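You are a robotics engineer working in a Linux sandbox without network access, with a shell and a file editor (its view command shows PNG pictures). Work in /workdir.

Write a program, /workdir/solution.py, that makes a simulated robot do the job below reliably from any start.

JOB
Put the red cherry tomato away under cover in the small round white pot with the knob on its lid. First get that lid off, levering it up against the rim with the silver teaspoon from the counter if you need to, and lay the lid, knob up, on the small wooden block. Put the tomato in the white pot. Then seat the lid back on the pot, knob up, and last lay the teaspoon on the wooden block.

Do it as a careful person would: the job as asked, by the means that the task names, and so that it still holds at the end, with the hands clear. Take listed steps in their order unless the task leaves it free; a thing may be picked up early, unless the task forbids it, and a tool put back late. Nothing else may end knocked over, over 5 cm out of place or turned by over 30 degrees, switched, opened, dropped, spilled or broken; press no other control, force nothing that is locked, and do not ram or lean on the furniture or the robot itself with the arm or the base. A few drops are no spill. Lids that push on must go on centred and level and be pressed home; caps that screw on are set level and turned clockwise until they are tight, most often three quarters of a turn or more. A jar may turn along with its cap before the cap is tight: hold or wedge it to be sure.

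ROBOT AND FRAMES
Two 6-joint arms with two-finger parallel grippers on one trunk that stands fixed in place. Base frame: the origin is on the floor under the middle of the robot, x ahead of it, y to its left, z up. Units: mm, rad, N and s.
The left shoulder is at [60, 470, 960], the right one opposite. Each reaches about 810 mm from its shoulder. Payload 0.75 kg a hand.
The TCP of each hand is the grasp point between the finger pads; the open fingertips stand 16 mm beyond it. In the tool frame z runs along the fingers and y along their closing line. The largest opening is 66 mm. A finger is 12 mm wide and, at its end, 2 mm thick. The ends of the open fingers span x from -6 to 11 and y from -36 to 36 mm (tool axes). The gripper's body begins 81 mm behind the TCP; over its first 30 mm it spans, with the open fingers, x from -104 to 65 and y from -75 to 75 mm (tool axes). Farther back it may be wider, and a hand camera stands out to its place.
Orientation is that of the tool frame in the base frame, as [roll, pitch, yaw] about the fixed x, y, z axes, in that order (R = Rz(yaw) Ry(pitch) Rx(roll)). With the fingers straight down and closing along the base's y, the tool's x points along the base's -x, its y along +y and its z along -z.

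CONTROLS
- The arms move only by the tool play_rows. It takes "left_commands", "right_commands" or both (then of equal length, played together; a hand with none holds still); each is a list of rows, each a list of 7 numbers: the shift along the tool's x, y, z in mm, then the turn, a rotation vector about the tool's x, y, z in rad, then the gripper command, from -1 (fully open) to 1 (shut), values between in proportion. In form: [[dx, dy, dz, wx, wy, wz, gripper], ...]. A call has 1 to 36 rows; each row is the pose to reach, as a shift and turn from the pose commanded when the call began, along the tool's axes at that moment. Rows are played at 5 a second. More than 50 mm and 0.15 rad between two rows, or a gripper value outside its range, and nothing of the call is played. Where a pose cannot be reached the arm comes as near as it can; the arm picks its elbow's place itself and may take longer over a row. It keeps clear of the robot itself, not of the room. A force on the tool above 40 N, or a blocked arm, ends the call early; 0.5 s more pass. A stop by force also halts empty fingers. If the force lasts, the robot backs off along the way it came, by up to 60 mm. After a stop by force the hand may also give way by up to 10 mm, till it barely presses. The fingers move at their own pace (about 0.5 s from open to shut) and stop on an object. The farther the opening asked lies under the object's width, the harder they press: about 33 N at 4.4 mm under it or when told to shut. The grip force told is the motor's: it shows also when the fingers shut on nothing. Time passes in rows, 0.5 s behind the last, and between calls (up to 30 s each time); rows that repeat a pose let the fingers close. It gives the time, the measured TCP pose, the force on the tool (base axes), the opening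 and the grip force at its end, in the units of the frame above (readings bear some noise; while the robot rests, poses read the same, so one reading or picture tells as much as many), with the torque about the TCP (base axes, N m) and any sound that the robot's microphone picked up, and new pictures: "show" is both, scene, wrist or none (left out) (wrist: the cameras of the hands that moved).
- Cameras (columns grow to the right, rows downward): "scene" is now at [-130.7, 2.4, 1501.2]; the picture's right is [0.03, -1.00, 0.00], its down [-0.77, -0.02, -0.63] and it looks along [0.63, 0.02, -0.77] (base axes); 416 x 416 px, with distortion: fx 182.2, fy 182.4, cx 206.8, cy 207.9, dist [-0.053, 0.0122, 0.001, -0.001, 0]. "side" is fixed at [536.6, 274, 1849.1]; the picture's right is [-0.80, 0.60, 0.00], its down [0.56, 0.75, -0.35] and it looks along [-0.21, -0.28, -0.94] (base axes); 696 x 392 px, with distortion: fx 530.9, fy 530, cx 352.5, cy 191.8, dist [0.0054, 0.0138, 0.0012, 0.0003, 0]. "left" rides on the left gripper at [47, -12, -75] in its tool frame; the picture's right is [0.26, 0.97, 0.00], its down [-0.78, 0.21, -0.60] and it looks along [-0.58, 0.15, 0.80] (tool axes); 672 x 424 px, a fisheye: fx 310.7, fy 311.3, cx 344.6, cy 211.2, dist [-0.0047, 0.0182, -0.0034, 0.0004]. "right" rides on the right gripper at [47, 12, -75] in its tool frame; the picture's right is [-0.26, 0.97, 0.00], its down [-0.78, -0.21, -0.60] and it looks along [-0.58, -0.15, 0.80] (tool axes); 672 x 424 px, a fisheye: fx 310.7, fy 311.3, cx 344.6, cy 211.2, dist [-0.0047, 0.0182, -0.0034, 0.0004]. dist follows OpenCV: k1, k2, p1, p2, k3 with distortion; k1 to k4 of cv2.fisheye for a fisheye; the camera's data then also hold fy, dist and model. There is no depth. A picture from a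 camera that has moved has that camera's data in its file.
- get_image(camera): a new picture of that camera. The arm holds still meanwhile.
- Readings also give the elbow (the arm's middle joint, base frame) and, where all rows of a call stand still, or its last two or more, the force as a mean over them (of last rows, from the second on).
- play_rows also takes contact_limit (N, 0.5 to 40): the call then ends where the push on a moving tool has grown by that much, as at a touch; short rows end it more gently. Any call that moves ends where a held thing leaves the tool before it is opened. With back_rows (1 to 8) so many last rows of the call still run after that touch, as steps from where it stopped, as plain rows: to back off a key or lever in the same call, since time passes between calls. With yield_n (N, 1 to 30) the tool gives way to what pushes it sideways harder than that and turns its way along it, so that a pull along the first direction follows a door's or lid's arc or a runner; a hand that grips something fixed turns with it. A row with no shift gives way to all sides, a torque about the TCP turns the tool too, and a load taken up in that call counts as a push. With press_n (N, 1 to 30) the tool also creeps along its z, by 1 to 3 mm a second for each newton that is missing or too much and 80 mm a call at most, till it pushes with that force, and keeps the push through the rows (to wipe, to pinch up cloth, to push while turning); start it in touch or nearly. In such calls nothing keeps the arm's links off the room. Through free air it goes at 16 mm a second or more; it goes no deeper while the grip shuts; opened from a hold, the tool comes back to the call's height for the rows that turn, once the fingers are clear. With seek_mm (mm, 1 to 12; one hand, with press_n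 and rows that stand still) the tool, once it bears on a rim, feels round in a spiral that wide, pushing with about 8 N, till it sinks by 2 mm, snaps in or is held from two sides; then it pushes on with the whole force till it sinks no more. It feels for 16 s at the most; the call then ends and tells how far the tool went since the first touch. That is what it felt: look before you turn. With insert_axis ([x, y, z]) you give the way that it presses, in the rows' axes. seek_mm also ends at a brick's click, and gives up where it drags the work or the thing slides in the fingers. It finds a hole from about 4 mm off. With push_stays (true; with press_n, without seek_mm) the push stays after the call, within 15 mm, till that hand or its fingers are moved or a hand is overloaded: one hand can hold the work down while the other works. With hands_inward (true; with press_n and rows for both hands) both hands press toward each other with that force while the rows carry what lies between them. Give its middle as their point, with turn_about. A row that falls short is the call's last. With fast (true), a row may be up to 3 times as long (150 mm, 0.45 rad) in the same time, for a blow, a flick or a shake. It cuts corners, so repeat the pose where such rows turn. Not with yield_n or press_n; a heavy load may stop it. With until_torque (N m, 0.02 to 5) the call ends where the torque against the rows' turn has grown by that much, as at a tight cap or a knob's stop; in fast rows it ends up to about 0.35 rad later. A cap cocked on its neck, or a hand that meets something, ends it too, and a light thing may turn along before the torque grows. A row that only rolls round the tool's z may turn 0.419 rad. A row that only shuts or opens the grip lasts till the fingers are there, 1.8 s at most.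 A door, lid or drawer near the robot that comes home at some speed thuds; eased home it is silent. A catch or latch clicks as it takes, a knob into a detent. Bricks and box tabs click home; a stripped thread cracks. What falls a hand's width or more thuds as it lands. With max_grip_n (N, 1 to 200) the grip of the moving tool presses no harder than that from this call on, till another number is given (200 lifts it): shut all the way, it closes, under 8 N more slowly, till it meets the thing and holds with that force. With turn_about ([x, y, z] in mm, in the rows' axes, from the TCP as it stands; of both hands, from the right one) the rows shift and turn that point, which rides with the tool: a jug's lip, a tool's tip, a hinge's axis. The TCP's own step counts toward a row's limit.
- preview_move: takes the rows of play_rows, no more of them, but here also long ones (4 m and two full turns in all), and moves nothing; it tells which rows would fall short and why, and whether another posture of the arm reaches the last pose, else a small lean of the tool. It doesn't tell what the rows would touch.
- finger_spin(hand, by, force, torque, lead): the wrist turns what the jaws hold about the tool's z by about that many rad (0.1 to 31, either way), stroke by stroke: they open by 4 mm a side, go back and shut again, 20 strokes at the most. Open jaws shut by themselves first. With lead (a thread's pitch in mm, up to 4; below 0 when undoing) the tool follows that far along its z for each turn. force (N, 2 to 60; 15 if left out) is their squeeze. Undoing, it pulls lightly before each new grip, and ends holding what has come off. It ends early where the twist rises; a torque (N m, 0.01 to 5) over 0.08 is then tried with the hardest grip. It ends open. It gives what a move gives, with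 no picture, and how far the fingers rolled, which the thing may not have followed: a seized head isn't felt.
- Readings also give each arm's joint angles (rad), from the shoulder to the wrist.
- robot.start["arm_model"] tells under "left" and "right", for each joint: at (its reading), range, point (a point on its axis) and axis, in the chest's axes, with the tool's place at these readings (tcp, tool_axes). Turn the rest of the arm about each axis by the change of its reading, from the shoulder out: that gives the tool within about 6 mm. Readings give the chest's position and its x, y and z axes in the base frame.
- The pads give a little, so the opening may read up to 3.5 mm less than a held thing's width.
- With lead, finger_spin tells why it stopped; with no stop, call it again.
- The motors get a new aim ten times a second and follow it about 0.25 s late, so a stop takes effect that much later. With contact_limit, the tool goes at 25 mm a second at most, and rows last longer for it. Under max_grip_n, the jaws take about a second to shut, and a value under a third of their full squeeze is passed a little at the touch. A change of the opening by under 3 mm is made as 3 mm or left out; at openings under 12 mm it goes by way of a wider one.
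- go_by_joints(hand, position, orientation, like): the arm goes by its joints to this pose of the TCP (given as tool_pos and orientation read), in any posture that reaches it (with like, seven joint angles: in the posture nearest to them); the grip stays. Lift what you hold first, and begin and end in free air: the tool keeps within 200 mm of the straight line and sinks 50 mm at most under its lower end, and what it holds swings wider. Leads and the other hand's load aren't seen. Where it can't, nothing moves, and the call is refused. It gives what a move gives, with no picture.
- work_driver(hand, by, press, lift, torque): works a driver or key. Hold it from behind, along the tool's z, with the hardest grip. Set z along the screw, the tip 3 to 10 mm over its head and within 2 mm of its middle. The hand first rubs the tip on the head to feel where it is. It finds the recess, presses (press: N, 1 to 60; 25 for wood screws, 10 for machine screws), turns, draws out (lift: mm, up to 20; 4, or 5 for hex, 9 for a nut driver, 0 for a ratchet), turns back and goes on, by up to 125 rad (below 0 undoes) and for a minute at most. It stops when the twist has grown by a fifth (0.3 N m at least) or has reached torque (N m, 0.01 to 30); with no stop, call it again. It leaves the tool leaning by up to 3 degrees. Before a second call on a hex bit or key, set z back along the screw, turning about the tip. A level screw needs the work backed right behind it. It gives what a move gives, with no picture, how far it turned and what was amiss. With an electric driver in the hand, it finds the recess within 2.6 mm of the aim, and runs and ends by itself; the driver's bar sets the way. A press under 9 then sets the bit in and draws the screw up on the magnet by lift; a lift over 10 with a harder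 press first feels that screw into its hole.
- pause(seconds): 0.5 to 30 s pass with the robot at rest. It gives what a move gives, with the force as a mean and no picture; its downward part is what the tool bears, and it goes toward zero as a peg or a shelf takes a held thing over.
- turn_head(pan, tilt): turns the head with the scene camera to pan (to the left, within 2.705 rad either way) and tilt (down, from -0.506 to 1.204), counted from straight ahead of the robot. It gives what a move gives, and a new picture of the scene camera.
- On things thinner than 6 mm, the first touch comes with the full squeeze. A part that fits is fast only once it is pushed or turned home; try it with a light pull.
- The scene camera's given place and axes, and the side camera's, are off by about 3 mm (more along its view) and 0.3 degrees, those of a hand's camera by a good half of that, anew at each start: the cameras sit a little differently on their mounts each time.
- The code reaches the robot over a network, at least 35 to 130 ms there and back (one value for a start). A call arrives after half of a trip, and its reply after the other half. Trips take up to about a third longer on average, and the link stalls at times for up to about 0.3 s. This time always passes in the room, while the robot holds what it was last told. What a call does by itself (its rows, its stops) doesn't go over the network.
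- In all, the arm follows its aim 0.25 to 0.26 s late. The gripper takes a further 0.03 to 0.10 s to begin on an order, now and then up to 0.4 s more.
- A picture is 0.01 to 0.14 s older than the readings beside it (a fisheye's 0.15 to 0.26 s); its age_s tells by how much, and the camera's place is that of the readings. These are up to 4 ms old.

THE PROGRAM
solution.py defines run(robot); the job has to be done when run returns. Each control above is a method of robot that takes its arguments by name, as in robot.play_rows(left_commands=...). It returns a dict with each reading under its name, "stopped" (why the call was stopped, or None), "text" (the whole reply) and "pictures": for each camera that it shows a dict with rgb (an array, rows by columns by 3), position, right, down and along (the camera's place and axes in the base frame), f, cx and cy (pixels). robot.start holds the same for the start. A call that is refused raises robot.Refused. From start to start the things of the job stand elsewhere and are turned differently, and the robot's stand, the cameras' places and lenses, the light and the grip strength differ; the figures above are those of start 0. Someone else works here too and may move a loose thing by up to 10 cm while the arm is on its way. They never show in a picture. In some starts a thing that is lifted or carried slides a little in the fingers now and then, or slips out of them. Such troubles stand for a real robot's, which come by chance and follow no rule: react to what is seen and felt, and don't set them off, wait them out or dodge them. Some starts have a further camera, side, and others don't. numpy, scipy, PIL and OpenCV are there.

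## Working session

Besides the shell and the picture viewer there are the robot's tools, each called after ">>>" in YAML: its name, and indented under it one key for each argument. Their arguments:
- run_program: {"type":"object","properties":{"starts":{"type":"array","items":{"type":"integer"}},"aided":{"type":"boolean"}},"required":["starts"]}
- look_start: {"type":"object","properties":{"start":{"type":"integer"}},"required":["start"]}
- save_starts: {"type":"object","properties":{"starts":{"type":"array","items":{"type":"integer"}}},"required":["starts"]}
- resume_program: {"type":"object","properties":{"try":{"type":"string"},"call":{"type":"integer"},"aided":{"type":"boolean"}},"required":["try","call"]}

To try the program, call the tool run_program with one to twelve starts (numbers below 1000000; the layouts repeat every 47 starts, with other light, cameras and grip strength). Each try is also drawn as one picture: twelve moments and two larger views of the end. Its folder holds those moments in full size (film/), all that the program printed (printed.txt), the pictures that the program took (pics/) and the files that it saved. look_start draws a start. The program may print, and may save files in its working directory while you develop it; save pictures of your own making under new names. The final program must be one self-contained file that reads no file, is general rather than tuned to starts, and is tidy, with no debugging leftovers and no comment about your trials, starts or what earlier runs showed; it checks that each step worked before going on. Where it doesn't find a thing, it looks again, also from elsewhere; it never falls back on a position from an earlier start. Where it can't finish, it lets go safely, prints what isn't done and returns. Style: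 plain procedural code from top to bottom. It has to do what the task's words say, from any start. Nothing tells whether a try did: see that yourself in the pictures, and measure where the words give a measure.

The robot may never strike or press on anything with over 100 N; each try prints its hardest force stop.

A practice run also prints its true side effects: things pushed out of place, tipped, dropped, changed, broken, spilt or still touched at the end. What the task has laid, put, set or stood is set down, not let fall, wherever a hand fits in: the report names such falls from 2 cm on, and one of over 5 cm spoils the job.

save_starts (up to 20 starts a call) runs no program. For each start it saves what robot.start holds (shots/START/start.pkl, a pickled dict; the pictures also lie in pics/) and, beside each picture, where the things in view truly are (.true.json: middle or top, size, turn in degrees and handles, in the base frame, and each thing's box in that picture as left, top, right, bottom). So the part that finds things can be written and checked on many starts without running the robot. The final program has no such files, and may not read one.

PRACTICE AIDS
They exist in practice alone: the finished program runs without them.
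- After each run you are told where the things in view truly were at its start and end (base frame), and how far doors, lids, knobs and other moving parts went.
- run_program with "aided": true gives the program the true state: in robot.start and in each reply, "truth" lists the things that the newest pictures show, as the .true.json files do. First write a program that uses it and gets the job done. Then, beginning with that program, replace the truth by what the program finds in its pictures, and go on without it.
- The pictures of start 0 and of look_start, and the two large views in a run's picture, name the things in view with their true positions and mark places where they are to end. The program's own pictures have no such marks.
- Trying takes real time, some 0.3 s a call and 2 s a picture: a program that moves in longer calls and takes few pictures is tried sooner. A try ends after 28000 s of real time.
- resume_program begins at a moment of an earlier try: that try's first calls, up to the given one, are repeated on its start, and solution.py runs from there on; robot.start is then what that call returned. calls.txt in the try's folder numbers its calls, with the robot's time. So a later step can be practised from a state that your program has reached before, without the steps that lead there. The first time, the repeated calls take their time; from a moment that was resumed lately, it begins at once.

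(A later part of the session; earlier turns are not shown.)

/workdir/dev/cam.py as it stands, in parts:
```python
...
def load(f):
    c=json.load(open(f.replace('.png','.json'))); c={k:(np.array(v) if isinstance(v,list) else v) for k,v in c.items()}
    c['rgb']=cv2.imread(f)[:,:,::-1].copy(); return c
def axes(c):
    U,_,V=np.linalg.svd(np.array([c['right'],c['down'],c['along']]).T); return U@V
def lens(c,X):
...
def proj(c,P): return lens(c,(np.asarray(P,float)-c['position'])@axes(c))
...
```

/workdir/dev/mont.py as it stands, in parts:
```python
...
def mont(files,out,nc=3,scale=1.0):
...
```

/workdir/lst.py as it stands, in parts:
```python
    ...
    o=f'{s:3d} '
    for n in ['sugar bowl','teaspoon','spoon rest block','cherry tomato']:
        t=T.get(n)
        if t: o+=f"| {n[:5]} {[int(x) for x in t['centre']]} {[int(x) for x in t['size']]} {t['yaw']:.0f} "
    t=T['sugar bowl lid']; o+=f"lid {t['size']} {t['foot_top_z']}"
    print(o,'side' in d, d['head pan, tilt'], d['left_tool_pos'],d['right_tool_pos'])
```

View /workdir/pics/a.png

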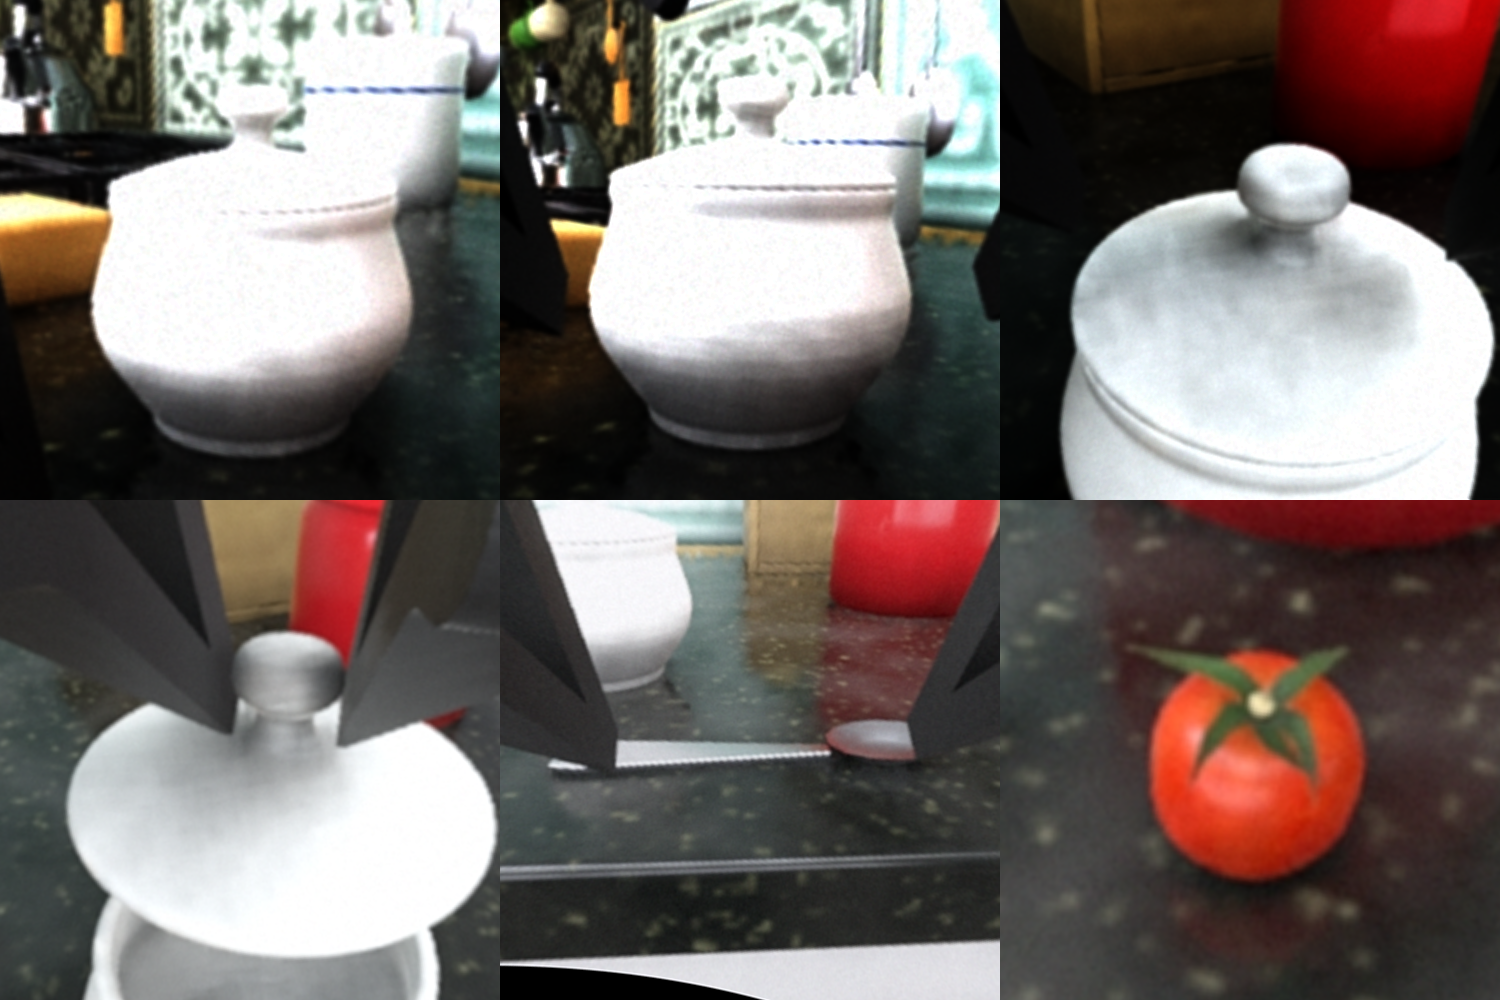

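View /workdir/pics/b.png

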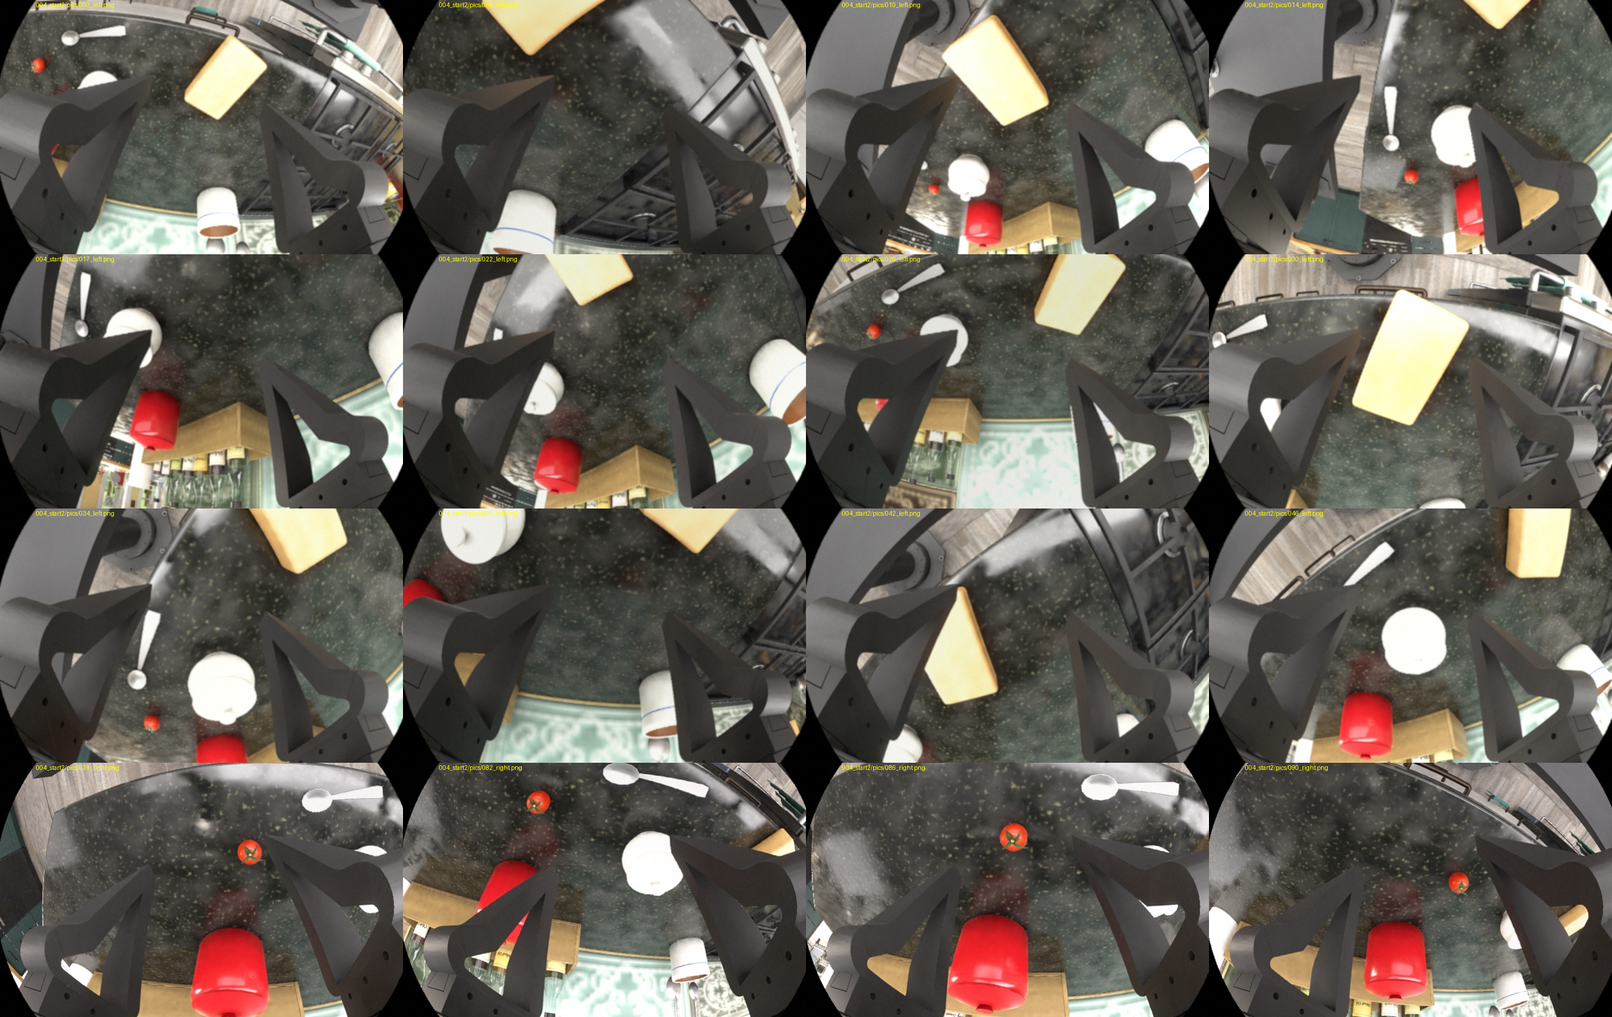

